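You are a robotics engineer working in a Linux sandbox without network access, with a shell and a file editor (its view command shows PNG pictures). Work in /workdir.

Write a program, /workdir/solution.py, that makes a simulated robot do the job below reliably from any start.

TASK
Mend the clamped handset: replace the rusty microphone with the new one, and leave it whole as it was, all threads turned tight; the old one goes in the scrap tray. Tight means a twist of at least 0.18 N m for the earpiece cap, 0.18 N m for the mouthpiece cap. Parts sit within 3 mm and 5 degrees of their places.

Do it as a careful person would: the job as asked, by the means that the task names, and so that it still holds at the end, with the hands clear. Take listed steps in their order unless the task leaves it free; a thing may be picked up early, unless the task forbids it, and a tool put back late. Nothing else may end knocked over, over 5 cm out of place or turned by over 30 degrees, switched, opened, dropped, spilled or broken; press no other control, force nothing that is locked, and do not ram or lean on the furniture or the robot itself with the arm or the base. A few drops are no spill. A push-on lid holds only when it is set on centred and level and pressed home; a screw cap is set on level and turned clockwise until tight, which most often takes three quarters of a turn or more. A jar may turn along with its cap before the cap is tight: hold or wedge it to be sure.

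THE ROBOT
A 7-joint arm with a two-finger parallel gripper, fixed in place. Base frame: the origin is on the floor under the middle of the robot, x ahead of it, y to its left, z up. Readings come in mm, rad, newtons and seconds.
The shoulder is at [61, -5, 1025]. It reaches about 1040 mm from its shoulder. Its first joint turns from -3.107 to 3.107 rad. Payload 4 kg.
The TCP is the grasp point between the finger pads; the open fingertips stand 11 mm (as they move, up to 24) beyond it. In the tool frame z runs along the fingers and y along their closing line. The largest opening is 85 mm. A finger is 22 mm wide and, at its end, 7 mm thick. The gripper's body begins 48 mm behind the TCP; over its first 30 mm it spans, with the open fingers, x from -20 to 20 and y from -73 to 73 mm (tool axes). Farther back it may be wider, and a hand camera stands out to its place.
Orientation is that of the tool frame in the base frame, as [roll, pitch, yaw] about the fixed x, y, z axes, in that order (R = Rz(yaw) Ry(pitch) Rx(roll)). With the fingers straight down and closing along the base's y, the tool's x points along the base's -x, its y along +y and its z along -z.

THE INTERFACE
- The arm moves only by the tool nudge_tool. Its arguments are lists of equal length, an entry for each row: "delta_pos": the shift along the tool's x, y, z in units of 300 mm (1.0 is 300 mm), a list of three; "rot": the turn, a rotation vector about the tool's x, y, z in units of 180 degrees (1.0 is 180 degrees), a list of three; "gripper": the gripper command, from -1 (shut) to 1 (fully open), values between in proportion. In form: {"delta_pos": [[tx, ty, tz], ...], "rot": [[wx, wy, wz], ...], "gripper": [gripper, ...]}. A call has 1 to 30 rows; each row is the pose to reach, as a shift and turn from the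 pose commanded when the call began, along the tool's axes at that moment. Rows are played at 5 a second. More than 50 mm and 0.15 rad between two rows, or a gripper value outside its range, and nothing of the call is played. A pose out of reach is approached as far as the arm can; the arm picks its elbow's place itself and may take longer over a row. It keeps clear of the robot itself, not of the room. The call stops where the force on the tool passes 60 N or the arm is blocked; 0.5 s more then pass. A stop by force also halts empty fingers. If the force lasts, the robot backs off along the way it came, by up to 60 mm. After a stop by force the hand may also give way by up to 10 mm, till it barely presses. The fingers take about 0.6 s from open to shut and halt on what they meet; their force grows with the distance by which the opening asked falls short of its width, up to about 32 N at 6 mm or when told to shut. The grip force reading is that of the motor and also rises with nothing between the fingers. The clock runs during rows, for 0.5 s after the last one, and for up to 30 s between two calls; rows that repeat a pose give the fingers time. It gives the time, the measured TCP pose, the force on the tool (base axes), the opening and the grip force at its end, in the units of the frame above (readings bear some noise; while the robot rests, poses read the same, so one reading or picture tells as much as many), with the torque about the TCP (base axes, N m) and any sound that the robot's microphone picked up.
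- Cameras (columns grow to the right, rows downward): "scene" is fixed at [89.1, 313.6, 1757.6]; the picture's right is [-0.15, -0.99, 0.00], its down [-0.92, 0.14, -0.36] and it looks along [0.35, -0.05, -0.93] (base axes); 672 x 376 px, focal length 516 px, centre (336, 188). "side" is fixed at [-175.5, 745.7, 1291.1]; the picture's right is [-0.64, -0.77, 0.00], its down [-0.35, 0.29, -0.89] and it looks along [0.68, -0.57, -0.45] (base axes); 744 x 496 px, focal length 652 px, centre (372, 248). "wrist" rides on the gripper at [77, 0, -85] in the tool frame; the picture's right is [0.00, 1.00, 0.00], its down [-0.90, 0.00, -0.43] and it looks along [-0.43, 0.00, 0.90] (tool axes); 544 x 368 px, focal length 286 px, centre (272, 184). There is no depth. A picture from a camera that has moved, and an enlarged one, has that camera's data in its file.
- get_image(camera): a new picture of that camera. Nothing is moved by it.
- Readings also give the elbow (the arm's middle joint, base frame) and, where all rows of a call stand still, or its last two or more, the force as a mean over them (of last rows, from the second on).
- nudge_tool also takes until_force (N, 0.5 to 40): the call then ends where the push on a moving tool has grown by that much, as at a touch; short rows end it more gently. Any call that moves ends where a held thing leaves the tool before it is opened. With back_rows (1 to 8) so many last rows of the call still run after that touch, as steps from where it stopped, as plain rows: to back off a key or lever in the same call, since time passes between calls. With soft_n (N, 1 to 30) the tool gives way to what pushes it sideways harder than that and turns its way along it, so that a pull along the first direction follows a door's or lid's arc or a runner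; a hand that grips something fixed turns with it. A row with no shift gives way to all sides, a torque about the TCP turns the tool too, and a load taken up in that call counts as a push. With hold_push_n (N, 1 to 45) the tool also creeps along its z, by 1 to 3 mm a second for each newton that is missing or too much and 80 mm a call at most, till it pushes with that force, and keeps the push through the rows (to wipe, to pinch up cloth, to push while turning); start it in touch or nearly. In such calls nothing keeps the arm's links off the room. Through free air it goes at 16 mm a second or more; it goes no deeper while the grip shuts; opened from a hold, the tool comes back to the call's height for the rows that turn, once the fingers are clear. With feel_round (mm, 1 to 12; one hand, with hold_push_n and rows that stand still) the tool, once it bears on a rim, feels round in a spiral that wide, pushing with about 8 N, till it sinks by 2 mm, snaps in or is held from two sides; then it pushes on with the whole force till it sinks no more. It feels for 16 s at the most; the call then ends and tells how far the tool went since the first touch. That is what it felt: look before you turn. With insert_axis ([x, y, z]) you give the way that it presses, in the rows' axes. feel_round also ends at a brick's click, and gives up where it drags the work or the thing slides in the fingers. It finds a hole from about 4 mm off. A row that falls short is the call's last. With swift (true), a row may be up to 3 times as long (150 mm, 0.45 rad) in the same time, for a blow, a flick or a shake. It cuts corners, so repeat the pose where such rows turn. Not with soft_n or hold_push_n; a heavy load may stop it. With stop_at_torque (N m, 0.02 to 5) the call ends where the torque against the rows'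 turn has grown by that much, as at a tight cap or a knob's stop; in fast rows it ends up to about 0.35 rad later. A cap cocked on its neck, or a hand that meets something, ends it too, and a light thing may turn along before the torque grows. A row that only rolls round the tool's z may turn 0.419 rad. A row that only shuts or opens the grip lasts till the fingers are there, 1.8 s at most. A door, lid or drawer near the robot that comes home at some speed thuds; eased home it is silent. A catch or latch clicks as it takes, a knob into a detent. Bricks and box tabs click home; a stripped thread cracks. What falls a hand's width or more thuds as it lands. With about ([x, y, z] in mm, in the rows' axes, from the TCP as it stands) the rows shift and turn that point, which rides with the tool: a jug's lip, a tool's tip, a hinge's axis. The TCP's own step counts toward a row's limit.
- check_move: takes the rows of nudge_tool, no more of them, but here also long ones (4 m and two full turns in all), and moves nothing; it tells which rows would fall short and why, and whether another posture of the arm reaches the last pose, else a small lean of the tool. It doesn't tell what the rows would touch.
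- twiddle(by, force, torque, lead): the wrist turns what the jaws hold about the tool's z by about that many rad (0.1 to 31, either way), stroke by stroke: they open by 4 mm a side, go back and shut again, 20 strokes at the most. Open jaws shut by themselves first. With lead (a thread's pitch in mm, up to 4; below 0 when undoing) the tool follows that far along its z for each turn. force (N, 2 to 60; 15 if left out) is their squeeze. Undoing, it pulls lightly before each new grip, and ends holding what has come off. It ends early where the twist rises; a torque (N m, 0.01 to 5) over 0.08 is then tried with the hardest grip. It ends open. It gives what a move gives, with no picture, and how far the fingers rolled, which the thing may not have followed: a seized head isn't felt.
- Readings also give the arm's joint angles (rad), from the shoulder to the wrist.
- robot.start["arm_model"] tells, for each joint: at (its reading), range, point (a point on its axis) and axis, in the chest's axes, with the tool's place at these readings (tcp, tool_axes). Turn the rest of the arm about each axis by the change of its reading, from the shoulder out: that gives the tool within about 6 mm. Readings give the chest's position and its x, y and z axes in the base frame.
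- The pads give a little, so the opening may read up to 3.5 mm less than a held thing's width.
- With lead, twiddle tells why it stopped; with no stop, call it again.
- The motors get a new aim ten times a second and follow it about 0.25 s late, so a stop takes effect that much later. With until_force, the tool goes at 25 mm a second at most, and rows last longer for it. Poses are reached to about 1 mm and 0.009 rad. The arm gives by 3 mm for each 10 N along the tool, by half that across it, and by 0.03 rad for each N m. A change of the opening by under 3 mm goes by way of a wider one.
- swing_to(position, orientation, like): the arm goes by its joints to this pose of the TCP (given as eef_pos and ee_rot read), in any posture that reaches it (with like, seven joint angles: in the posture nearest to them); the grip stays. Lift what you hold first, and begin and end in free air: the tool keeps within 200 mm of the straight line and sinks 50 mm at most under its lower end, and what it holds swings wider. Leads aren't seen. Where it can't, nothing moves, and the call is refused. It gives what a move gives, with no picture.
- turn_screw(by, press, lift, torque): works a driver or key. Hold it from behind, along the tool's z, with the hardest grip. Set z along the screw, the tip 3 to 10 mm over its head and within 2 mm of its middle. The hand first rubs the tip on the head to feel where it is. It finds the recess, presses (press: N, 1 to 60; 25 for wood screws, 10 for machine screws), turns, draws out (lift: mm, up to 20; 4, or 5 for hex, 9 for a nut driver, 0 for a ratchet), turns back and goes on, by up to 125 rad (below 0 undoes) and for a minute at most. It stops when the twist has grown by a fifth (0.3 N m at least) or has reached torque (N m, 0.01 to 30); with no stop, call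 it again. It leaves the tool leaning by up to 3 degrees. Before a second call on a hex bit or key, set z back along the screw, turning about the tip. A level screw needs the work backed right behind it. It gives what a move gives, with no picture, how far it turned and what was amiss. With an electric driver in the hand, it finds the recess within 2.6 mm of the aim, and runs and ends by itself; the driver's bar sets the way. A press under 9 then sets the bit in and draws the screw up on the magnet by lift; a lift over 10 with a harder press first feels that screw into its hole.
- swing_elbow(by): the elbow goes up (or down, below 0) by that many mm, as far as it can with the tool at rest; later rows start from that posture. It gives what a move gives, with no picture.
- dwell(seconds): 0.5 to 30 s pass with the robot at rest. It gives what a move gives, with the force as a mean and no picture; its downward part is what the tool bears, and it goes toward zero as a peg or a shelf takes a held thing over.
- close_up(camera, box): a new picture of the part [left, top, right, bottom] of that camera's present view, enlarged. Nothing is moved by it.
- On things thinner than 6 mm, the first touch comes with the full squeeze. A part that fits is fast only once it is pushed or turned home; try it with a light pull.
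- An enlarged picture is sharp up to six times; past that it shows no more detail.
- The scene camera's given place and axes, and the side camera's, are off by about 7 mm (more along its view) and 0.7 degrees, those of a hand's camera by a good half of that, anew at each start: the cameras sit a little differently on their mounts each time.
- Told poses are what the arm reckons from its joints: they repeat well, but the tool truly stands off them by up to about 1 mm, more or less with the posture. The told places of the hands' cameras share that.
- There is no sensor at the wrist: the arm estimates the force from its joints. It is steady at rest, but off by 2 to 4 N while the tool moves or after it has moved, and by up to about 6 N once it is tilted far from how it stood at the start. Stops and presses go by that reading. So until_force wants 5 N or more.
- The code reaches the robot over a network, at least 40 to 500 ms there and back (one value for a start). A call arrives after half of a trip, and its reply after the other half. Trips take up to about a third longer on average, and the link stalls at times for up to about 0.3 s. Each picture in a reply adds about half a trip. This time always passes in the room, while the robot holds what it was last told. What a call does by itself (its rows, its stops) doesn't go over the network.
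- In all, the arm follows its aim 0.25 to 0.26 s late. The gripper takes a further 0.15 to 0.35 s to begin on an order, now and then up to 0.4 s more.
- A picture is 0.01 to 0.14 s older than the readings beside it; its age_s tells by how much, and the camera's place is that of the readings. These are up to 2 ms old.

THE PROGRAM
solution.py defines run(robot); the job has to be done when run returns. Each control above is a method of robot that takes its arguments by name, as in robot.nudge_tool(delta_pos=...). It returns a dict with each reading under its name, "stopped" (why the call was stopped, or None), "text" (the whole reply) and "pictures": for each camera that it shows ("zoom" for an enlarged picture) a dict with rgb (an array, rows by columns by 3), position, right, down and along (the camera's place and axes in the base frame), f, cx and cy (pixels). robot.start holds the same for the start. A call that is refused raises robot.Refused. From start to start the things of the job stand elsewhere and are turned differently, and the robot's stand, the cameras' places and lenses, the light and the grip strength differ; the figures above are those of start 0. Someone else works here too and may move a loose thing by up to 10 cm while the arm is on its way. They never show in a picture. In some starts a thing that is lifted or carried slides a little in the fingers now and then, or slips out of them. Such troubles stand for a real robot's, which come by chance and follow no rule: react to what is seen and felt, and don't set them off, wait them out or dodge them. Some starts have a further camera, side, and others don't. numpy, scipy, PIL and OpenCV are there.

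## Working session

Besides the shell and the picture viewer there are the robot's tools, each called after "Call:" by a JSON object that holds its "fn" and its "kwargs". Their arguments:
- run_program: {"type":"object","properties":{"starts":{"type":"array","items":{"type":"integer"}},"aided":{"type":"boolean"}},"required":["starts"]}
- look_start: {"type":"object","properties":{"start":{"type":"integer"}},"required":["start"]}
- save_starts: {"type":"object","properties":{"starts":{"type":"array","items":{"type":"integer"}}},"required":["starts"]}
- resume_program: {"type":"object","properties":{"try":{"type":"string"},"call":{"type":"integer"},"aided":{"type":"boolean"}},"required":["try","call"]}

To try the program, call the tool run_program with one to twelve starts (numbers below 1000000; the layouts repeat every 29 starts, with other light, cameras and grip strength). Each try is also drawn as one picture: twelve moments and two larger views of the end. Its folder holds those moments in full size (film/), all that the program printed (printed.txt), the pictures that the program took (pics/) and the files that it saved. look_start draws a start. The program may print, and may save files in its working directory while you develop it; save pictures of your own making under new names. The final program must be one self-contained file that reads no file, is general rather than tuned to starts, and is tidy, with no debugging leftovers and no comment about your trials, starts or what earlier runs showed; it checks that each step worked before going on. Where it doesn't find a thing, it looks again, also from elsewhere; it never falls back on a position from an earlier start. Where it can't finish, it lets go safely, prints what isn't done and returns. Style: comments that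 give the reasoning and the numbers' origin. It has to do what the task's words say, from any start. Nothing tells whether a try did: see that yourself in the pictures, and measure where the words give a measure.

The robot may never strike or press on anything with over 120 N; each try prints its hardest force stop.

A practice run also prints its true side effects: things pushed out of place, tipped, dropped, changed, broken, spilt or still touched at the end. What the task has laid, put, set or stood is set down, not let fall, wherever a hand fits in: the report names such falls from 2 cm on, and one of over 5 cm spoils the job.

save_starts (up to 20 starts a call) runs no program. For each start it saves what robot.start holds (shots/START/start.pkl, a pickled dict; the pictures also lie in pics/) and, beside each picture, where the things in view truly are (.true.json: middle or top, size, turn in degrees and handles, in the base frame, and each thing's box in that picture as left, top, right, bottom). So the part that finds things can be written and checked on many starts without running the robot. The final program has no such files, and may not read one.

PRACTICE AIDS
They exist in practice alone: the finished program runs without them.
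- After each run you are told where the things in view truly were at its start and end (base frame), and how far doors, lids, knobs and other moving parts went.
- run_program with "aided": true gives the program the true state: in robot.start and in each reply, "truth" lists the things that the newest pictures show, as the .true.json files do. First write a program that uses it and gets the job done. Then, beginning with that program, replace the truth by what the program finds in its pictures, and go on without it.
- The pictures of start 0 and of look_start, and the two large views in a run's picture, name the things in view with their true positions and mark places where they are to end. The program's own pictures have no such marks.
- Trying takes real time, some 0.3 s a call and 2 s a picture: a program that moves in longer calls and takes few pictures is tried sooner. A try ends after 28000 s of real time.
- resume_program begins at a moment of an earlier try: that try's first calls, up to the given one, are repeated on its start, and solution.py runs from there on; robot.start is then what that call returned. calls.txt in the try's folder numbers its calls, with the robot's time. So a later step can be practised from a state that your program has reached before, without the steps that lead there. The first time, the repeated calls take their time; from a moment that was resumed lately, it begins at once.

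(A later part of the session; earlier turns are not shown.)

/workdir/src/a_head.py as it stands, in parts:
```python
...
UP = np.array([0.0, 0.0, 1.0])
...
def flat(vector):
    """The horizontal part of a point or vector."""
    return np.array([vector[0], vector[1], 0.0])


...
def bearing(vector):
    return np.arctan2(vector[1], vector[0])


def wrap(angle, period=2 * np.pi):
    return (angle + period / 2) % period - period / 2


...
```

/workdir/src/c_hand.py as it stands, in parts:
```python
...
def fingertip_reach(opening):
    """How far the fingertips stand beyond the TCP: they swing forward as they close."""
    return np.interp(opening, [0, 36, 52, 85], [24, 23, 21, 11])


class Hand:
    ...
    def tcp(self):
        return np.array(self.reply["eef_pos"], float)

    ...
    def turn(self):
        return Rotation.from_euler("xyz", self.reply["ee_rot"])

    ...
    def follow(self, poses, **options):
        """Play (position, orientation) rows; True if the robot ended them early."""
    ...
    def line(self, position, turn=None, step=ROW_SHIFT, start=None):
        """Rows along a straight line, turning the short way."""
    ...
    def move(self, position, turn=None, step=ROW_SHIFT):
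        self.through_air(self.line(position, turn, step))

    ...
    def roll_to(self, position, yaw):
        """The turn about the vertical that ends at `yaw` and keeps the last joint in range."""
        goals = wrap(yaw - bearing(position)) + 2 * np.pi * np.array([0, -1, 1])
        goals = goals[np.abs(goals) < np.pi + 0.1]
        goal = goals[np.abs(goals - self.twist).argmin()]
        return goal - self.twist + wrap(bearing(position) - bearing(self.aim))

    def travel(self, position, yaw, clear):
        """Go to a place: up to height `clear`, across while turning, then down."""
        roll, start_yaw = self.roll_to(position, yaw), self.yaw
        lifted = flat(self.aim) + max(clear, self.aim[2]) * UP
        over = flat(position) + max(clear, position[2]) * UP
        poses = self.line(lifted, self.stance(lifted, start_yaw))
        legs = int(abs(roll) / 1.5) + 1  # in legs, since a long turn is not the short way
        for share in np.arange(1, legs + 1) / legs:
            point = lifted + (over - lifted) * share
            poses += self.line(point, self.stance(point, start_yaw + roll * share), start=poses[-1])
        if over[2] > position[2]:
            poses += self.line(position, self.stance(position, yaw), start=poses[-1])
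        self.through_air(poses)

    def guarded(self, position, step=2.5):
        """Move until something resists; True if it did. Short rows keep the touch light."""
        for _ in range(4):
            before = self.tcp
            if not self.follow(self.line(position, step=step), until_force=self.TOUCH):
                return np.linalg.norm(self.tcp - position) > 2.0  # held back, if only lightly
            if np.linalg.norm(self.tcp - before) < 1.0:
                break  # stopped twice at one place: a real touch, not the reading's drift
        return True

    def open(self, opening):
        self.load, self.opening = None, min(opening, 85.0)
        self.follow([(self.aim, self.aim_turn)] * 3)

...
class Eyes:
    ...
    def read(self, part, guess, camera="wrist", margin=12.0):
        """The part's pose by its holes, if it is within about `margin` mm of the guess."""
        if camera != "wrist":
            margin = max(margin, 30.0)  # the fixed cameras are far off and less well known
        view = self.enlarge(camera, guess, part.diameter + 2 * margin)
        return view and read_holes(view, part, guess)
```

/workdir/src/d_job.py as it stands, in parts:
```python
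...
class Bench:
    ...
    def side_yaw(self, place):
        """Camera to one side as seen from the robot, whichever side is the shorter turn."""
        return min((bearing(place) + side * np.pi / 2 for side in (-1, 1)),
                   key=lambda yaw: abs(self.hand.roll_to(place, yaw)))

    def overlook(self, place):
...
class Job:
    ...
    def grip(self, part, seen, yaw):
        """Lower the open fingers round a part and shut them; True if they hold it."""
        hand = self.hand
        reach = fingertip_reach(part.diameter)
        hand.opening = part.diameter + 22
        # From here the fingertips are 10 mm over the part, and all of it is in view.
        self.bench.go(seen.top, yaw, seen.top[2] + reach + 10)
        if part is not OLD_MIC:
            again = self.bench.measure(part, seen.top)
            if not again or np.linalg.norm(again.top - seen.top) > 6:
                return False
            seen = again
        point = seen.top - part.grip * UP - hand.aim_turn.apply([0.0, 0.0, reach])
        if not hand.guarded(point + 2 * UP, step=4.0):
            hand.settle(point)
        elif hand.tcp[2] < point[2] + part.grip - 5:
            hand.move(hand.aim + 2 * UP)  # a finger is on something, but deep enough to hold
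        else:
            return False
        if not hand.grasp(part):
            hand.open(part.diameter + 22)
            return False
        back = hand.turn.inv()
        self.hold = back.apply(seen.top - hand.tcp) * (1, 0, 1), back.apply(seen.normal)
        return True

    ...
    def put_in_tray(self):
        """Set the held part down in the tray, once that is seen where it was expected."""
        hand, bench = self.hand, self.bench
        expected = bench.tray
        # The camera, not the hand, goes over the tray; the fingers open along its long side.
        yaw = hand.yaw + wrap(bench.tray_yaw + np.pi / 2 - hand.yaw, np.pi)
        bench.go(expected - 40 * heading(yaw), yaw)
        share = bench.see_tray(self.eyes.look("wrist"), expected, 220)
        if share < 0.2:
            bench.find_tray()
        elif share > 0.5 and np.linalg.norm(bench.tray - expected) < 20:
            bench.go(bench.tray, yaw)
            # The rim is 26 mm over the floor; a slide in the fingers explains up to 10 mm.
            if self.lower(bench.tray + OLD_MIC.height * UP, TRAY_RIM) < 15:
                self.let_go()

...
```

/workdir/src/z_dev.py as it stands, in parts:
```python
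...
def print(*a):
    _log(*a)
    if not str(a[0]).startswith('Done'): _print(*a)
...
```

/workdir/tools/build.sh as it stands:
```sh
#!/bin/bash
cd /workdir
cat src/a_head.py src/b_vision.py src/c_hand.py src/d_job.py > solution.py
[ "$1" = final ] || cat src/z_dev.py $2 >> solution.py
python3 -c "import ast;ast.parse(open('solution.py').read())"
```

View /tmp/m.png

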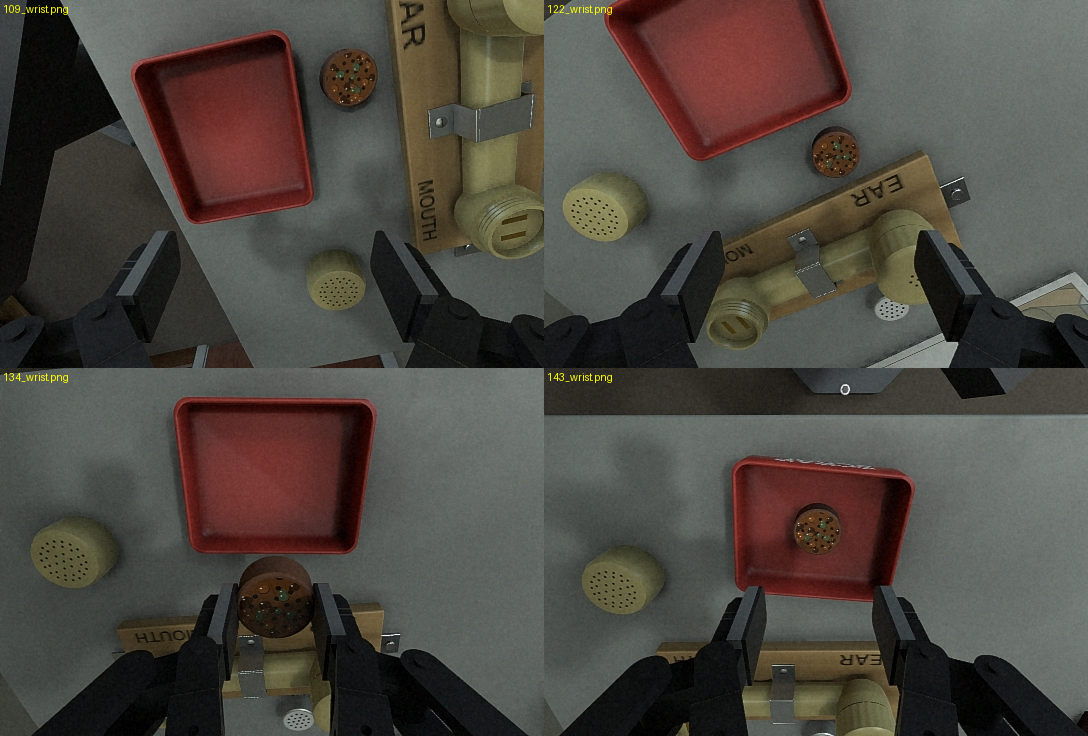

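```bash
cd /workdir && python3 - <<'E'
p='src/c_hand.py'; s=open(p).read()
old=s[s.index('    def guarded(self'):s.index('    def open(self')]
new='''    def guarded(self, height, step=2.5):
        """Go straight down or up to a height; True if something resists on the way.

        Short rows keep the touch light.
        """
        goal = flat(self.aim) + height * UP
        for _ in range(4):
            before = self.tcp[2]
            if not self.follow(self.line(goal, step=step), until_force=self.TOUCH):
                return abs(self.tcp[2] - height) > 2.0  # held back, if only lightly
            if abs(self.tcp[2] - before) < 1.0:
                break  # stopped twice at one place: a real touch, not the reading's drift
        return True

'''
print(old)
E
grep -n "guarded" src/*.py
```

```text
    def guarded(self, position, step=2.5):
        """Move until something resists; True if it did. Short rows keep the touch light."""
        for _ in range(4):
            before = self.tcp
            if not self.follow(self.line(position, step=step), until_force=self.TOUCH):
                return np.linalg.norm(self.tcp - position) > 2.0  # held back, if only lightly
            if np.linalg.norm(self.tcp - before) < 1.0:
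                break  # stopped twice at one place: a real touch, not the reading's drift
        return True


src/c_hand.py:152:    def guarded(self, position, step=2.5):
src/d_job.py:283:        if not hand.guarded(point + 2 * UP, step=4.0):
src/d_job.py:308:            if hand.guarded(hand.aim + 16 * UP, step=4.0):  # it is still caught
src/d_job.py:341:        hand.guarded(hand.aim - (start + 7) * UP)
```

```bash
cd /workdir && python3 - <<'E'
p='src/c_hand.py'; s=open(p).read()
old=s[s.index('    def guarded(self'):s.index('    def open(self')]
new='''    def guarded(self, position, step=2.5):
        """Go down or up until something resists; True if it did. Short rows touch lightly."""
        for _ in range(4):
            before = self.tcp[2]
            if not self.follow(self.line(position, step=step), until_force=self.TOUCH):
                return abs(self.tcp[2] - position[2]) > 2.0  # held back, if only lightly
            if abs(self.tcp[2] - before) < 1.0:
                break  # stopped twice at one height: a real touch, not the reading's drift
        return True

'''
s=s.replace(old,new)
open(p,'w').write(s)
p='src/d_job.py'; s=open(p).read()
s=s.replace('''        elif hand.tcp[2] < point[2] + part.grip - 5:
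            hand.move(hand.aim + 2 * UP)  # a finger is on something, but deep enough to hold
''','''        elif hand.tcp[2] - fingertip_reach(hand.width) < seen.top[2] - 4:
            hand.move(hand.aim + 2 * UP)  # a finger is on something, but deep enough to hold
''')
s=s.replace('''        yaw = hand.yaw + wrap(bench.tray_yaw + np.pi / 2 - hand.yaw, np.pi)
''','''        yaw = hand.nearer_yaw(expected, bench.tray_yaw + np.pi / 2)
''')
s=s.replace('''        return min((bearing(place) + side * np.pi / 2 for side in (-1, 1)),
                   key=lambda yaw: abs(self.hand.roll_to(place, yaw)))
''','''        return self.hand.nearer_yaw(place, bearing(place) + np.pi / 2)
''')
open(p,'w').write(s)
p='src/c_hand.py'; s=open(p).read()
s=s.replace('''    def travel(self, position, yaw, clear):
''','''    def nearer_yaw(self, position, yaw):
        """This yaw or its opposite, whichever is the shorter turn."""
        return min(yaw, yaw + np.pi, key=lambda option: abs(self.roll_to(position, option)))

    def travel(self, position, yaw, clear):
''')
open(p,'w').write(s)
E
tools/build.sh dev src/z_drop.py
```

```text
(no output)
```

Call:
{"fn": "run_program", "kwargs": {"starts": [10,11,12,13], "aided": true}}

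```text
start 10: the program ran to its end; ended at 191 s after 146 calls; force stops 0; side effects: none; picture: runs/014_start10/film.png
truly, at the start (base frame, mm): new microphone middle [400.0, 270.0, 749.0], turned -117.0 degrees; earpiece cap middle [336.0, 484.0, 802.0], turned -45.0 degrees; mouthpiece cap middle [442.0, 378.0, 803.0], turned -45.0 degrees; scrap tray top [235.0, 374.0, 744.0], turned 158.0 degrees; scrap tray middle [235.0, 374.0, 755.0], turned -22.0 degrees
truly, at the end (base frame, mm): new microphone middle [400.0, 270.0, 749.0], turned -117.0 degrees; earpiece cap middle [336.0, 484.0, 802.0], turned -45.0 degrees; mouthpiece cap middle [303.0, 308.0, 766.0], turned -26.0 degrees; rusty microphone middle [442.0, 378.0, 802.0], turned -45.0 degrees; scrap tray top [233.0, 373.0, 744.0], turned 158.0 degrees
DROP mouthpiece cap 0.12 [413.1 395.2 868.1]
the mouthpiece cap slipped out of the fingers; looking for it
Stopped: the mouthpiece cap was not found. Not done: take off the mouthpiece cap; put the rusty microphone in the scrap tray; seat the new microphone; screw the mouthpiece cap on tight; make sure that the earpiece cap is tight
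t=190.9 calls=146 overlook=9 find_tray=1 search:new=1 parking_spot=2 locate:mouthpiece=2 pick_up:mouthpiece=1 search:mouthpiece=1

start 11: the program ran to its end; ended at 171 s after 125 calls; force stops 0; side effects: none; picture: runs/014_start11/film.png
truly, at the start (base frame, mm): new microphone middle [660.0, 137.0, 749.0], turned -6.0 degrees; earpiece cap middle [513.0, 378.0, 802.0], turned -45.0 degrees; mouthpiece cap middle [619.0, 272.0, 803.0], turned -45.0 degrees; scrap tray top [433.0, 241.0, 744.0], turned 161.0 degrees; scrap tray middle [433.0, 241.0, 755.0], turned -19.0 degrees; handset leaflet middle [677.0, 517.0, 873.0], turned -56.0 degrees
truly, at the end (base frame, mm): new microphone middle [660.0, 137.0, 749.0], turned -6.0 degrees; earpiece cap middle [513.0, 378.0, 802.0], turned -45.0 degrees; mouthpiece cap middle [512.0, 141.0, 754.0], turned -133.0 degrees; rusty microphone middle [619.0, 272.0, 802.0], turned -45.0 degrees; scrap tray top [433.0, 241.0, 744.0], turned 161.0 degrees
truly, parts that move: television power button slides from 0 (shut) to 2 (open) mm: -0 at the start, -0 to -0 on the way, -0 at the end
DROP mouthpiece cap 0.53 [578.5 191.2 867. ]
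the mouthpiece cap slipped out of the fingers; looking for it
Stopped: the mouthpiece cap was not found. Not done: take off the mouthpiece cap; put the rusty microphone in the scrap tray; seat the new microphone; screw the mouthpiece cap on tight; make sure that the earpiece cap is tight
t=171.4 calls=125 overlook=9 find_tray=1 search:new=1 parking_spot=2 locate:mouthpiece=2 pick_up:mouthpiece=1 search:mouthpiece=1

start 12: the program ran to its end; ended at 374 s after 281 calls; force stops 0; side effects: none; picture: runs/014_start12/film.png
truly, at the start (base frame, mm): new microphone middle [418.0, 211.0, 749.0], turned -127.0 degrees; earpiece cap middle [442.0, 378.0, 802.0], turned -45.0 degrees; mouthpiece cap middle [548.0, 272.0, 803.0], turned -45.0 degrees; scrap tray top [305.0, 297.0, 744.0], turned 140.0 degrees; scrap tray middle [305.0, 297.0, 755.0], turned -40.0 degrees; blue lead middle [122.0, 533.0, 742.0]; blue plug middle [225.0, 595.0, 744.0], turned -45.0 degrees; pocket router middle [307.0, 668.0, 768.0], turned -45.0 degrees; blue plug middle [185.0, 635.0, 744.0], turned -45.0 degrees; handset leaflet middle [596.0, 544.0, 873.0], turned -58.0 degrees; travel speaker middle [232.0, 734.0, 775.0], turned -45.0 degrees; green plug middle [136.0, 684.0, 744.0], turned -45.0 degrees
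truly, at the end (base frame, mm): new microphone middle [477.0, 229.0, 749.0], turned 38.0 degrees; earpiece cap middle [442.0, 378.0, 802.0], turned -45.0 degrees; mouthpiece cap middle [582.0, 121.0, 754.0], turned -126.0 degrees; rusty microphone middle [304.0, 296.0, 753.0], turned -56.0 degrees; scrap tray top [305.0, 297.0, 744.0], turned 140.0 degrees
truly, parts that move: television power button slides from 0 (shut) to 2 (open) mm: -0 at the start, -0 to -0 on the way, -0 at the end
DROP mouthpiece cap 0.17 [550.2 249.1 866.5]
the mouthpiece cap slipped out of the fingers; looking for it
DROP rusty microphone 0.09 [524.3 271.8 867.1]
the rusty microphone slipped out of the fingers; looking for it
DROP new microphone 0.71 [509.3 254.8 867.1]
the new microphone slipped out of the fingers; looking for it
Stopped: the new microphone was not found. Not done: seat the new microphone; screw the mouthpiece cap on tight; make sure that the earpiece cap is tight
t=373.8 calls=281 overlook=10 find_tray=1 search:new=2 parking_spot=2 locate:mouthpiece=2 pick_up:mouthpiece=1 search:mouthpiece=1 locate:rusty=4 find_rust=4 pick_up:rusty=3 lower=1 locate:new=2 pick_up:new=1

start 13: the program ran to its end; ended at 294 s after 246 calls; force stops 0; side effects: none; picture: runs/014_start13/film.png
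truly, at the start (base frame, mm): new microphone middle [407.0, 340.0, 749.0], turned 59.0 degrees; earpiece cap middle [477.0, 484.0, 802.0], turned -45.0 degrees; mouthpiece cap middle [583.0, 378.0, 803.0], turned -45.0 degrees; scrap tray top [313.0, 513.0, 744.0], turned 173.0 degrees; scrap tray middle [313.0, 513.0, 755.0], turned -7.0 degrees; blue lead middle [158.0, 639.0, 742.0]
truly, at the end (base frame, mm): new microphone middle [509.0, 341.0, 758.0], turned 47.0 degrees; earpiece cap middle [477.0, 484.0, 802.0], turned -45.0 degrees; mouthpiece cap middle [512.0, 274.0, 754.0], turned 34.0 degrees; rusty microphone middle [309.0, 512.0, 762.0], turned -95.0 degrees; scrap tray top [313.0, 513.0, 744.0], turned 173.0 degrees
truly, parts that move: television power button slides from 0 (shut) to 2 (open) mm: -0 at the start, -0 to -0 on the way, -0 at the end
DROP mouthpiece cap 0.87 [517.  286.1 867.5]
the mouthpiece cap slipped out of the fingers; looking for it
DROP rusty microphone 0.63 [410.7 436.2 867.1]
the rusty microphone slipped out of the fingers; looking for it
DROP new microphone 0.65 [520.4 363.5 867.8]
the new microphone slipped out of the fingers; looking for it
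Stopped: the new microphone was not found. Not done: seat the new microphone; screw the mouthpiece cap on tight; make sure that the earpiece cap is tight
t=293.5 calls=246 overlook=9 find_tray=1 search:new=2 parking_spot=2 locate:mouthpiece=2 pick_up:mouthpiece=1 locate:rusty=3 find_rust=3 pick_up:rusty=2 lower=1 locate:new=2 pick_up:new=1
```

```bash
cd /workdir && for s in 10 11 12 13; do echo == $s; grep -B3 -A6 DROP runs/014_start$s/log.txt | grep -E "DROP|TRUE" | cut -c1-120;  grep TRUE runs/014_start$s/log.txt | tail -3; done; ls runs/014_start10/film; ls runs/014_start10/pics | grep wrist.png | tr '\n' ' '
```

```text
== 10
      TRUE mouthpiece cap [304.0, 308.0, 766.0] -27.0 90
      TRUE scrap tray [233.0, 373.0, 755.0] -22.0 0
DROP mouthpiece cap 0.12 [413.1 395.2 868.1]
      TRUE mouthpiece cap [303.0, 308.0, 766.0] -26.0 90
      TRUE scrap tray [233.0, 373.0, 755.0] -22.0 0
      TRUE mouthpiece cap [303.0, 308.0, 766.0] -26.0 90
      TRUE rusty microphone [442.0, 378.0, 802.0] -45.0 0
== 11
      TRUE mouthpiece cap [619.0, 272.0, 852.0] 44.0 0
      TRUE mouthpiece cap [512.0, 141.0, 754.0] -133.0 180
DROP mouthpiece cap 0.53 [578.5 191.2 867. ]
      TRUE mouthpiece cap [619.0, 272.0, 852.0] 44.0 0
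      TRUE mouthpiece cap [512.0, 141.0, 754.0] -133.0 180
      TRUE rusty microphone [619.0, 272.0, 802.0] -45.0 0
== 12
      TRUE mouthpiece cap [548.0, 272.0, 852.0] 63.0 0
      TRUE mouthpiece cap [582.0, 121.0, 754.0] -126.0 0
DROP mouthpiece cap 0.17 [550.2 249.1 866.5]
      TRUE rusty microphone [549.0, 273.0, 844.0] -46.0 0
      TRUE rusty microphone [538.0, 270.0, 809.0] -52.0 0
DROP rusty microphone 0.09 [524.3 271.8 867.1]
      TRUE new microphone [418.0, 210.0, 846.0] -127.0 0
      TRUE new microphone [477.0, 229.0, 749.0] 38.0 180
DROP new microphone 0.71 [509.3 254.8 867.1]
      TRUE rusty microphone [304.0, 296.0, 753.0] -56.0 0
      TRUE new microphone [418.0, 210.0, 846.0] -127.0 0
      TRUE new microphone [477.0, 229.0, 749.0] 38.0 180
== 13
      TRUE mouthpiece cap [512.0, 274.0, 754.0] 34.0 0
DROP mouthpiece cap 0.87 [517.  286.1 867.5]
      TRUE rusty microphone [583.0, 379.0, 844.0] -45.0 0
      TRUE rusty microphone [391.0, 438.0, 758.0] -88.0 90
DROP rusty microphone 0.63 [410.7 436.2 867.1]
      TRUE new microphone [406.0, 340.0, 847.0] 58.0 1
      TRUE new microphone [509.0, 341.0, 758.0] 47.0 90
DROP new microphone 0.65 [520.4 363.5 867.8]
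      TRUE new microphone [406.0, 339.0, 749.0] 58.0 1
      TRUE new microphone [406.0, 340.0, 847.0] 58.0 1
      TRUE new microphone [509.0, 341.0, 758.0] 47.0 90
00_0s.png
01_11s.png
02_18s.png
03_33s.png
04_113s.png
05_129s.png
06_131s.png
07_144s.png
08_156s.png
09_168s.png
10_177s.png
11_191s.png
000_wrist.png 001_wrist.png 023_wrist.png 024_wrist.png 027_wrist.png 028_wrist.png 029_wrist.png 055_wrist.png 077_wrist.png 090_wrist.png 100_wrist.png 110_wrist.png 123_wrist.png 133_wrist.png 145_wrist.png 
```

```bash
cd /workdir && tools/build.sh
```

```text
(no output)
```

Call:
{"fn": "run_program", "kwargs": {"starts": [10,11,12,13,14,15,16,18,19,20,21,23], "aided": true}}

```text
start 10: the program ran to its end; ended at 351 s after 153 calls; force stops 0; side effects: none; picture: runs/015_start10/film.png
truly, at the start (base frame, mm): new microphone middle [400.0, 270.0, 749.0], turned -117.0 degrees; earpiece cap middle [336.0, 484.0, 802.0], turned -45.0 degrees; mouthpiece cap middle [442.0, 378.0, 803.0], turned -45.0 degrees; scrap tray top [235.0, 374.0, 744.0], turned 158.0 degrees; scrap tray middle [235.0, 374.0, 755.0], turned -22.0 degrees
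truly, at the end (base frame, mm): new microphone middle [443.0, 378.0, 802.0], turned -111.0 degrees; earpiece cap middle [336.0, 484.0, 802.0], turned -53.0 degrees; mouthpiece cap middle [442.0, 378.0, 803.0], turned -9.0 degrees; rusty microphone middle [233.0, 374.0, 753.0], turned -45.0 degrees; scrap tray top [235.0, 374.0, 744.0], turned 158.0 degrees; handset leaflet middle [457.0, 629.0, 873.0], turned -46.0 degrees; scrap tray middle [235.0, 374.0, 755.0], turned -22.0 degrees; pocket router middle [201.0, 774.0, 768.0], turned -45.0 degrees; blue plug middle [119.0, 701.0, 744.0], turned -45.0 degrees; blue lead middle [16.0, 639.0, 742.0]; blue plug middle [79.0, 741.0, 744.0], turned -45.0 degrees
t=351.2 calls=153 overlook=2 find_tray=1 search:new=1 parking_spot=3 locate:mouthpiece=7 pick_up:mouthpiece=2 lower=4 locate:rusty=2 find_rust=2 pick_up:rusty=1 locate:new=2 pick_up:new=1 tighten:mouthpiece=1 tighten:earpiece=1 locate:earpiece=2

start 11: the program ran to its end; ended at 337 s after 152 calls; force stops 0; side effects: none; picture: runs/015_start11/film.png
truly, at the start (base frame, mm): new microphone middle [660.0, 137.0, 749.0], turned -6.0 degrees; earpiece cap middle [513.0, 378.0, 802.0], turned -45.0 degrees; mouthpiece cap middle [619.0, 272.0, 803.0], turned -45.0 degrees; scrap tray top [433.0, 241.0, 744.0], turned 161.0 degrees; scrap tray middle [433.0, 241.0, 755.0], turned -19.0 degrees; handset leaflet middle [677.0, 517.0, 873.0], turned -56.0 degrees
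truly, at the end (base frame, mm): new microphone middle [619.0, 273.0, 802.0], turned 6.0 degrees; earpiece cap middle [513.0, 378.0, 802.0], turned -50.0 degrees; mouthpiece cap middle [619.0, 272.0, 803.0], turned 28.0 degrees; rusty microphone middle [433.0, 243.0, 753.0], turned -45.0 degrees; scrap tray top [433.0, 241.0, 744.0], turned 161.0 degrees; handset leaflet middle [677.0, 517.0, 873.0], turned -56.0 degrees; scrap tray middle [433.0, 241.0, 755.0], turned -19.0 degrees; pocket router middle [378.0, 668.0, 768.0], turned -45.0 degrees; blue plug middle [295.0, 595.0, 744.0], turned -45.0 degrees; television power button middle [761.0, 690.0, 1060.0], slid to -0.0 (shut 0.0, open 2.0); blue lead middle [193.0, 533.0, 742.0]; blue plug middle [256.0, 635.0, 744.0], turned -45.0 degrees
truly, parts that move: television power button slides from 0 (shut) to 2 (open) mm: -0 at the start, -0 to -0 on the way, -0 at the end
t=336.8 calls=152 overlook=2 find_tray=1 search:new=1 parking_spot=2 locate:mouthpiece=7 pick_up:mouthpiece=2 lower=4 locate:rusty=2 find_rust=2 pick_up:rusty=1 locate:new=2 pick_up:new=1 tighten:mouthpiece=1 tighten:earpiece=1 locate:earpiece=2

start 12: the program ran to its end; ended at 365 s after 145 calls; force stops 0; side effects: none; picture: runs/015_start12/film.png
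truly, at the start (base frame, mm): new microphone middle [418.0, 211.0, 749.0], turned -127.0 degrees; earpiece cap middle [442.0, 378.0, 802.0], turned -45.0 degrees; mouthpiece cap middle [548.0, 272.0, 803.0], turned -45.0 degrees; scrap tray top [305.0, 297.0, 744.0], turned 140.0 degrees; scrap tray middle [305.0, 297.0, 755.0], turned -40.0 degrees; blue lead middle [122.0, 533.0, 742.0]; blue plug middle [225.0, 595.0, 744.0], turned -45.0 degrees; pocket router middle [307.0, 668.0, 768.0], turned -45.0 degrees; blue plug middle [185.0, 635.0, 744.0], turned -45.0 degrees; handset leaflet middle [596.0, 544.0, 873.0], turned -58.0 degrees; travel speaker middle [232.0, 734.0, 775.0], turned -45.0 degrees; green plug middle [136.0, 684.0, 744.0], turned -45.0 degrees
truly, at the end (base frame, mm): new microphone middle [548.0, 272.0, 802.0], turned -127.0 degrees; earpiece cap middle [442.0, 378.0, 802.0], turned -48.0 degrees; mouthpiece cap middle [548.0, 272.0, 803.0], turned 23.0 degrees; rusty microphone middle [297.0, 338.0, 753.0], turned 132.0 degrees; scrap tray top [300.0, 303.0, 744.0], turned 142.0 degrees; handset leaflet middle [596.0, 544.0, 873.0], turned -58.0 degrees; scrap tray middle [300.0, 303.0, 755.0], turned -38.0 degrees; pocket router middle [307.0, 668.0, 768.0], turned -45.0 degrees; blue plug middle [225.0, 595.0, 744.0], turned -45.0 degrees; television power button middle [690.0, 690.0, 1060.0], slid to -0.0 (shut 0.0, open 2.0); blue lead middle [122.0, 533.0, 742.0]; blue plug middle [185.0, 635.0, 744.0], turned -45.0 degrees
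truly, parts that move: television power button slides from 0 (shut) to 2 (open) mm: -0 at the start, -0 to -0 on the way, -0 at the end
the rusty microphone slipped out of the fingers; looking for it
t=364.8 calls=145 overlook=3 find_tray=1 search:new=1 parking_spot=2 locate:mouthpiece=7 pick_up:mouthpiece=2 lower=3 locate:rusty=2 find_rust=2 pick_up:rusty=1 locate:new=2 pick_up:new=1 tighten:mouthpiece=1 tighten:earpiece=1 locate:earpiece=2

start 13: the program ran to its end; ended at 360 s after 158 calls; force stops 0; side effects: none; picture: runs/015_start13/film.png
truly, at the start (base frame, mm): new microphone middle [407.0, 340.0, 749.0], turned 59.0 degrees; earpiece cap middle [477.0, 484.0, 802.0], turned -45.0 degrees; mouthpiece cap middle [583.0, 378.0, 803.0], turned -45.0 degrees; scrap tray top [313.0, 513.0, 744.0], turned 173.0 degrees; scrap tray middle [313.0, 513.0, 755.0], turned -7.0 degrees; blue lead middle [158.0, 639.0, 742.0]
truly, at the end (base frame, mm): new microphone middle [583.0, 378.0, 802.0], turned 54.0 degrees; earpiece cap middle [477.0, 484.0, 802.0], turned -45.0 degrees; mouthpiece cap middle [583.0, 378.0, 803.0], turned 32.0 degrees; rusty microphone middle [314.0, 513.0, 753.0], turned -45.0 degrees; scrap tray top [313.0, 513.0, 744.0], turned 173.0 degrees; scrap tray middle [313.0, 513.0, 755.0], turned -7.0 degrees; handset leaflet middle [672.0, 657.0, 873.0], turned -47.0 degrees; pocket router middle [342.0, 774.0, 768.0], turned -45.0 degrees; blue plug middle [260.0, 701.0, 744.0], turned -45.0 degrees; television power button middle [725.0, 796.0, 1060.0], slid to -0.0 (shut 0.0, open 2.0); blue lead middle [158.0, 639.0, 742.0]; blue plug middle [220.0, 741.0, 744.0], turned -45.0 degrees
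truly, parts that move: television power button slides from 0 (shut) to 2 (open) mm: -0 at the start, -0 to -0 on the way, -0 at the end
t=360.4 calls=158 overlook=2 find_tray=1 search:new=2 parking_spot=2 locate:mouthpiece=7 pick_up:mouthpiece=2 lower=4 locate:rusty=2 find_rust=2 pick_up:rusty=1 locate:new=3 pick_up:new=2 tighten:mouthpiece=1 tighten:earpiece=1 locate:earpiece=2

start 14: the program ran to its end; ended at 360 s after 154 calls; force stops 0; side effects: none; picture: runs/015_start14/film.png
truly, at the start (base frame, mm): new microphone middle [627.0, 334.0, 749.0], turned 3.0 degrees; earpiece cap middle [442.0, 520.0, 802.0], turned -45.0 degrees; mouthpiece cap middle [548.0, 414.0, 803.0], turned -45.0 degrees; scrap tray top [363.0, 401.0, 744.0], turned -17.0 degrees; scrap tray middle [363.0, 401.0, 755.0], turned 163.0 degrees
truly, at the end (base frame, mm): new microphone middle [548.0, 414.0, 802.0], turned 12.0 degrees; earpiece cap middle [442.0, 520.0, 802.0], turned -52.0 degrees; mouthpiece cap middle [548.0, 414.0, 803.0], turned 31.0 degrees; rusty microphone middle [363.0, 402.0, 753.0], turned -45.0 degrees; scrap tray top [363.0, 401.0, 744.0], turned -17.0 degrees; scrap tray middle [363.0, 401.0, 755.0], turned 163.0 degrees; handset leaflet middle [674.0, 637.0, 873.0], turned -35.0 degrees; pocket router middle [307.0, 809.0, 768.0], turned -45.0 degrees; blue plug middle [225.0, 737.0, 744.0], turned -45.0 degrees; television power button middle [690.0, 831.0, 1060.0], slid to -0.0 (shut 0.0, open 2.0); blue lead middle [122.0, 674.0, 742.0]; blue plug middle [185.0, 776.0, 744.0], turned -45.0 degrees
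truly, parts that move: television power button slides from 0 (shut) to 2 (open) mm: -0 at the start, -0 to -0 on the way, -0 at the end
t=359.5 calls=154 overlook=2 find_tray=1 search:new=1 parking_spot=2 locate:mouthpiece=7 pick_up:mouthpiece=2 lower=4 locate:rusty=2 find_rust=2 pick_up:rusty=1 locate:new=2 pick_up:new=1 tighten:mouthpiece=1 tighten:earpiece=1 locate:earpiece=2

start 15: the program ran to its end; ended at 354 s after 163 calls; force stops 0; side effects: none; picture: runs/015_start15/film.png
truly, at the start (base frame, mm): new microphone middle [396.0, 539.0, 749.0], turned -19.0 degrees; earpiece cap middle [477.0, 484.0, 802.0], turned -45.0 degrees; mouthpiece cap middle [583.0, 378.0, 803.0], turned -45.0 degrees; scrap tray top [325.0, 448.0, 744.0], turned 142.0 degrees; scrap tray middle [325.0, 448.0, 755.0], turned -38.0 degrees
truly, at the end (base frame, mm): new microphone middle [584.0, 379.0, 802.0], turned -40.0 degrees; earpiece cap middle [477.0, 484.0, 802.0], turned -50.0 degrees; mouthpiece cap middle [583.0, 378.0, 803.0], turned 27.0 degrees; rusty microphone middle [325.0, 448.0, 753.0], turned -45.0 degrees; scrap tray top [325.0, 448.0, 744.0], turned 142.0 degrees; scrap tray middle [325.0, 448.0, 755.0], turned -38.0 degrees; handset leaflet middle [677.0, 630.0, 873.0], turned -50.0 degrees; pocket router middle [342.0, 774.0, 768.0], turned -45.0 degrees; blue plug middle [260.0, 701.0, 744.0], turned -45.0 degrees; television power button middle [725.0, 796.0, 1060.0], slid to -0.0 (shut 0.0, open 2.0); blue lead middle [158.0, 639.0, 742.0]; blue plug middle [220.0, 741.0, 744.0], turned -45.0 degrees
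truly, parts that move: television power button slides from 0 (shut) to 2 (open) mm: -0 at the start, -0 to -0 on the way, -0 at the end
t=354.0 calls=163 overlook=5 find_tray=1 search:new=1 parking_spot=2 locate:mouthpiece=7 pick_up:mouthpiece=2 lower=4 locate:rusty=2 find_rust=2 pick_up:rusty=1 locate:new=2 pick_up:new=1 tighten:mouthpiece=1 tighten:earpiece=1 locate:earpiece=2

start 16: the program ran to its end; ended at 342 s after 145 calls; force stops 0; side effects: none; picture: runs/015_start16/film.png
truly, at the start (base frame, mm): new microphone middle [345.0, 282.0, 749.0], turned 148.0 degrees; earpiece cap middle [407.0, 484.0, 802.0], turned -45.0 degrees; mouthpiece cap middle [513.0, 378.0, 803.0], turned -45.0 degrees; scrap tray top [273.0, 443.0, 744.0], turned 109.0 degrees; scrap tray middle [273.0, 443.0, 755.0], turned -71.0 degrees; handset leaflet middle [675.0, 608.0, 873.0], turned -41.0 degrees
truly, at the end (base frame, mm): new microphone middle [513.0, 378.0, 802.0], turned 145.0 degrees; earpiece cap middle [407.0, 484.0, 802.0], turned -53.0 degrees; mouthpiece cap middle [513.0, 378.0, 803.0], turned 30.0 degrees; rusty microphone middle [272.0, 444.0, 753.0], turned -45.0 degrees; scrap tray top [273.0, 443.0, 744.0], turned 109.0 degrees; scrap tray middle [273.0, 443.0, 755.0], turned -71.0 degrees; handset leaflet middle [675.0, 608.0, 873.0], turned -41.0 degrees; pocket router middle [272.0, 774.0, 768.0], turned -45.0 degrees; blue plug middle [189.0, 701.0, 744.0], turned -45.0 degrees; blue lead middle [87.0, 639.0, 742.0]; blue plug middle [150.0, 741.0, 744.0], turned -45.0 degrees
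t=341.6 calls=145 overlook=2 find_tray=1 search:new=1 parking_spot=2 locate:mouthpiece=7 pick_up:mouthpiece=2 lower=4 locate:rusty=2 find_rust=2 pick_up:rusty=1 locate:new=2 pick_up:new=1 tighten:mouthpiece=1 tighten:earpiece=1 locate:earpiece=2

start 18: the program ran to its end; ended at 358 s after 145 calls; force stops 0; side effects: none; picture: runs/015_start18/film.png
truly, at the start (base frame, mm): new microphone middle [568.0, 290.0, 749.0], turned -169.0 degrees; earpiece cap middle [407.0, 484.0, 802.0], turned -45.0 degrees; mouthpiece cap middle [513.0, 378.0, 803.0], turned -45.0 degrees; scrap tray top [348.0, 351.0, 744.0], turned -80.0 degrees; scrap tray middle [348.0, 351.0, 755.0], turned 100.0 degrees
truly, at the end (base frame, mm): new microphone middle [513.0, 378.0, 802.0], turned -157.0 degrees; earpiece cap middle [407.0, 484.0, 802.0], turned -51.0 degrees; mouthpiece cap middle [513.0, 378.0, 803.0], turned 11.0 degrees; rusty microphone middle [349.0, 350.0, 753.0], turned -45.0 degrees; scrap tray top [348.0, 351.0, 744.0], turned -80.0 degrees; handset leaflet middle [609.0, 560.0, 873.0], turned -62.0 degrees; scrap tray middle [348.0, 351.0, 755.0], turned 100.0 degrees; pocket router middle [272.0, 774.0, 768.0], turned -45.0 degrees; blue plug middle [189.0, 701.0, 744.0], turned -45.0 degrees; blue lead middle [87.0, 639.0, 742.0]; blue plug middle [150.0, 741.0, 744.0], turned -45.0 degrees
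t=358.4 calls=145 overlook=2 find_tray=1 search:new=1 parking_spot=2 locate:mouthpiece=7 pick_up:mouthpiece=2 lower=4 locate:rusty=2 find_rust=2 pick_up:rusty=1 locate:new=2 pick_up:new=1 tighten:mouthpiece=1 tighten:earpiece=1 locate:earpiece=2

start 19: the program ran to its end; ended at 376 s after 148 calls; force stops 0; side effects: none; picture: runs/015_start19/film.png
truly, at the start (base frame, mm): new microphone middle [494.0, 170.0, 749.0], turned 21.0 degrees; earpiece cap middle [442.0, 378.0, 802.0], turned -45.0 degrees; mouthpiece cap middle [548.0, 272.0, 803.0], turned -45.0 degrees; scrap tray top [355.0, 256.0, 744.0], turned 21.0 degrees; scrap tray middle [355.0, 256.0, 755.0], turned -159.0 degrees; handset leaflet middle [649.0, 607.0, 873.0], turned -48.0 degrees
truly, at the end (base frame, mm): new microphone middle [548.0, 272.0, 802.0], turned 29.0 degrees; earpiece cap middle [442.0, 378.0, 802.0], turned -49.0 degrees; mouthpiece cap middle [548.0, 272.0, 803.0], turned -4.0 degrees; rusty microphone middle [354.0, 256.0, 753.0], turned -45.0 degrees; scrap tray top [355.0, 256.0, 744.0], turned 21.0 degrees; scrap tray middle [355.0, 256.0, 755.0], turned -159.0 degrees; handset leaflet middle [649.0, 607.0, 873.0], turned -48.0 degrees; pocket router middle [307.0, 668.0, 768.0], turned -45.0 degrees; blue plug middle [225.0, 595.0, 744.0], turned -45.0 degrees; television power button middle [690.0, 690.0, 1060.0], slid to -0.0 (shut 0.0, open 2.0); blue lead middle [122.0, 533.0, 742.0]; blue plug middle [185.0, 635.0, 744.0], turned -45.0 degrees
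truly, parts that move: television power button slides from 0 (shut) to 2 (open) mm: -0 at the start, -0 to -0 on the way, -0 at the end
t=376.2 calls=148 overlook=2 find_tray=1 search:new=1 parking_spot=2 locate:mouthpiece=7 pick_up:mouthpiece=2 lower=4 locate:rusty=2 find_rust=2 pick_up:rusty=1 locate:new=2 pick_up:new=1 tighten:mouthpiece=1 tighten:earpiece=1 locate:earpiece=2

start 20: the program ran to its end; ended at 328 s after 148 calls; force stops 0; side effects: none; picture: runs/015_start20/film.png
truly, at the start (base frame, mm): new microphone middle [656.0, 268.0, 749.0], turned -104.0 degrees; earpiece cap middle [477.0, 484.0, 802.0], turned -45.0 degrees; mouthpiece cap middle [583.0, 378.0, 803.0], turned -45.0 degrees; scrap tray top [419.0, 311.0, 744.0], turned 129.0 degrees; scrap tray middle [419.0, 311.0, 755.0], turned -51.0 degrees
truly, at the end (base frame, mm): new microphone middle [584.0, 379.0, 802.0], turned -93.0 degrees; earpiece cap middle [477.0, 484.0, 802.0], turned -48.0 degrees; mouthpiece cap middle [583.0, 378.0, 803.0], turned 18.0 degrees; rusty microphone middle [419.0, 311.0, 753.0], turned -45.0 degrees; scrap tray top [419.0, 311.0, 744.0], turned 129.0 degrees; scrap tray middle [419.0, 311.0, 755.0], turned -51.0 degrees; handset leaflet middle [729.0, 649.0, 873.0], turned -41.0 degrees; pocket router middle [342.0, 774.0, 768.0], turned -45.0 degrees; blue plug middle [260.0, 701.0, 744.0], turned -45.0 degrees; blue lead middle [158.0, 639.0, 742.0]; blue plug middle [220.0, 741.0, 744.0], turned -45.0 degrees
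t=327.7 calls=148 overlook=2 find_tray=1 search:new=1 parking_spot=2 locate:mouthpiece=7 pick_up:mouthpiece=2 lower=4 locate:rusty=2 find_rust=2 pick_up:rusty=1 locate:new=2 pick_up:new=1 tighten:mouthpiece=1 tighten:earpiece=1 locate:earpiece=2

start 21: the program ran to its end; ended at 340 s after 173 calls; force stops 0; side effects: none; picture: runs/015_start21/film.png
truly, at the start (base frame, mm): new microphone middle [438.0, 125.0, 749.0], turned -159.0 degrees; earpiece cap middle [371.0, 378.0, 802.0], turned -45.0 degrees; mouthpiece cap middle [477.0, 272.0, 803.0], turned -45.0 degrees; scrap tray top [322.0, 247.0, 744.0], turned 134.0 degrees; scrap tray middle [322.0, 247.0, 755.0], turned -46.0 degrees; blue lead middle [52.0, 533.0, 742.0]
truly, at the end (base frame, mm): new microphone middle [478.0, 273.0, 802.0], turned -145.0 degrees; earpiece cap middle [371.0, 378.0, 802.0], turned -48.0 degrees; mouthpiece cap middle [477.0, 272.0, 803.0], turned -21.0 degrees; rusty microphone middle [323.0, 246.0, 753.0], turned -45.0 degrees; scrap tray top [322.0, 248.0, 744.0], turned 134.0 degrees; scrap tray middle [322.0, 248.0, 755.0], turned -46.0 degrees; handset leaflet middle [576.0, 584.0, 873.0], turned -47.0 degrees; pocket router middle [236.0, 668.0, 768.0], turned -45.0 degrees; blue plug middle [154.0, 595.0, 744.0], turned -45.0 degrees; television power button middle [619.0, 690.0, 1060.0], slid to -0.0 (shut 0.0, open 2.0); blue lead middle [52.0, 533.0, 742.0]; blue plug middle [114.0, 635.0, 744.0], turned -45.0 degrees
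truly, parts that move: television power button slides from 0 (shut) to 2 (open) mm: -0 at the start, -0 to -0 on the way, -0 at the end
t=339.6 calls=173 overlook=2 find_tray=1 search:new=1 parking_spot=2 locate:mouthpiece=8 pick_up:mouthpiece=3 lower=4 locate:rusty=2 find_rust=2 pick_up:rusty=1 locate:new=2 pick_up:new=1 search:mouthpiece=1 tighten:mouthpiece=1 tighten:earpiece=1 locate:earpiece=2

start 23: the program ran to its end; ended at 388 s after 147 calls; force stops 0; side effects: none; picture: runs/015_start23/film.png
truly, at the start (base frame, mm): new microphone middle [341.0, 449.0, 749.0], turned 115.0 degrees; earpiece cap middle [477.0, 414.0, 802.0], turned -45.0 degrees; mouthpiece cap middle [583.0, 308.0, 803.0], turned -45.0 degrees; scrap tray top [521.0, 167.0, 744.0], turned -59.0 degrees; scrap tray middle [521.0, 167.0, 755.0], turned 121.0 degrees
truly, at the end (base frame, mm): new microphone middle [583.0, 307.0, 802.0], turned 90.0 degrees; earpiece cap middle [477.0, 414.0, 802.0], turned -49.0 degrees; mouthpiece cap middle [583.0, 308.0, 803.0], turned -16.0 degrees; rusty microphone middle [522.0, 167.0, 753.0], turned -45.0 degrees; scrap tray top [521.0, 167.0, 744.0], turned -59.0 degrees; handset leaflet middle [704.0, 568.0, 873.0], turned -39.0 degrees; scrap tray middle [521.0, 167.0, 755.0], turned 121.0 degrees; pocket router middle [342.0, 703.0, 768.0], turned -45.0 degrees; blue plug middle [260.0, 631.0, 744.0], turned -45.0 degrees; television power button middle [725.0, 725.0, 1060.0], slid to -0.0 (shut 0.0, open 2.0); blue lead middle [158.0, 568.0, 742.0]; blue plug middle [220.0, 670.0, 744.0], turned -45.0 degrees
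truly, parts that move: television power button slides from 0 (shut) to 2 (open) mm: -0 at the start, -0 to -0 on the way, -0 at the end
t=387.4 calls=147 overlook=2 find_tray=1 search:new=1 parking_spot=2 locate:mouthpiece=7 pick_up:mouthpiece=2 lower=4 locate:rusty=2 find_rust=2 pick_up:rusty=1 locate:new=2 pick_up:new=1 tighten:mouthpiece=1 tighten:earpiece=1 locate:earpiece=2
```

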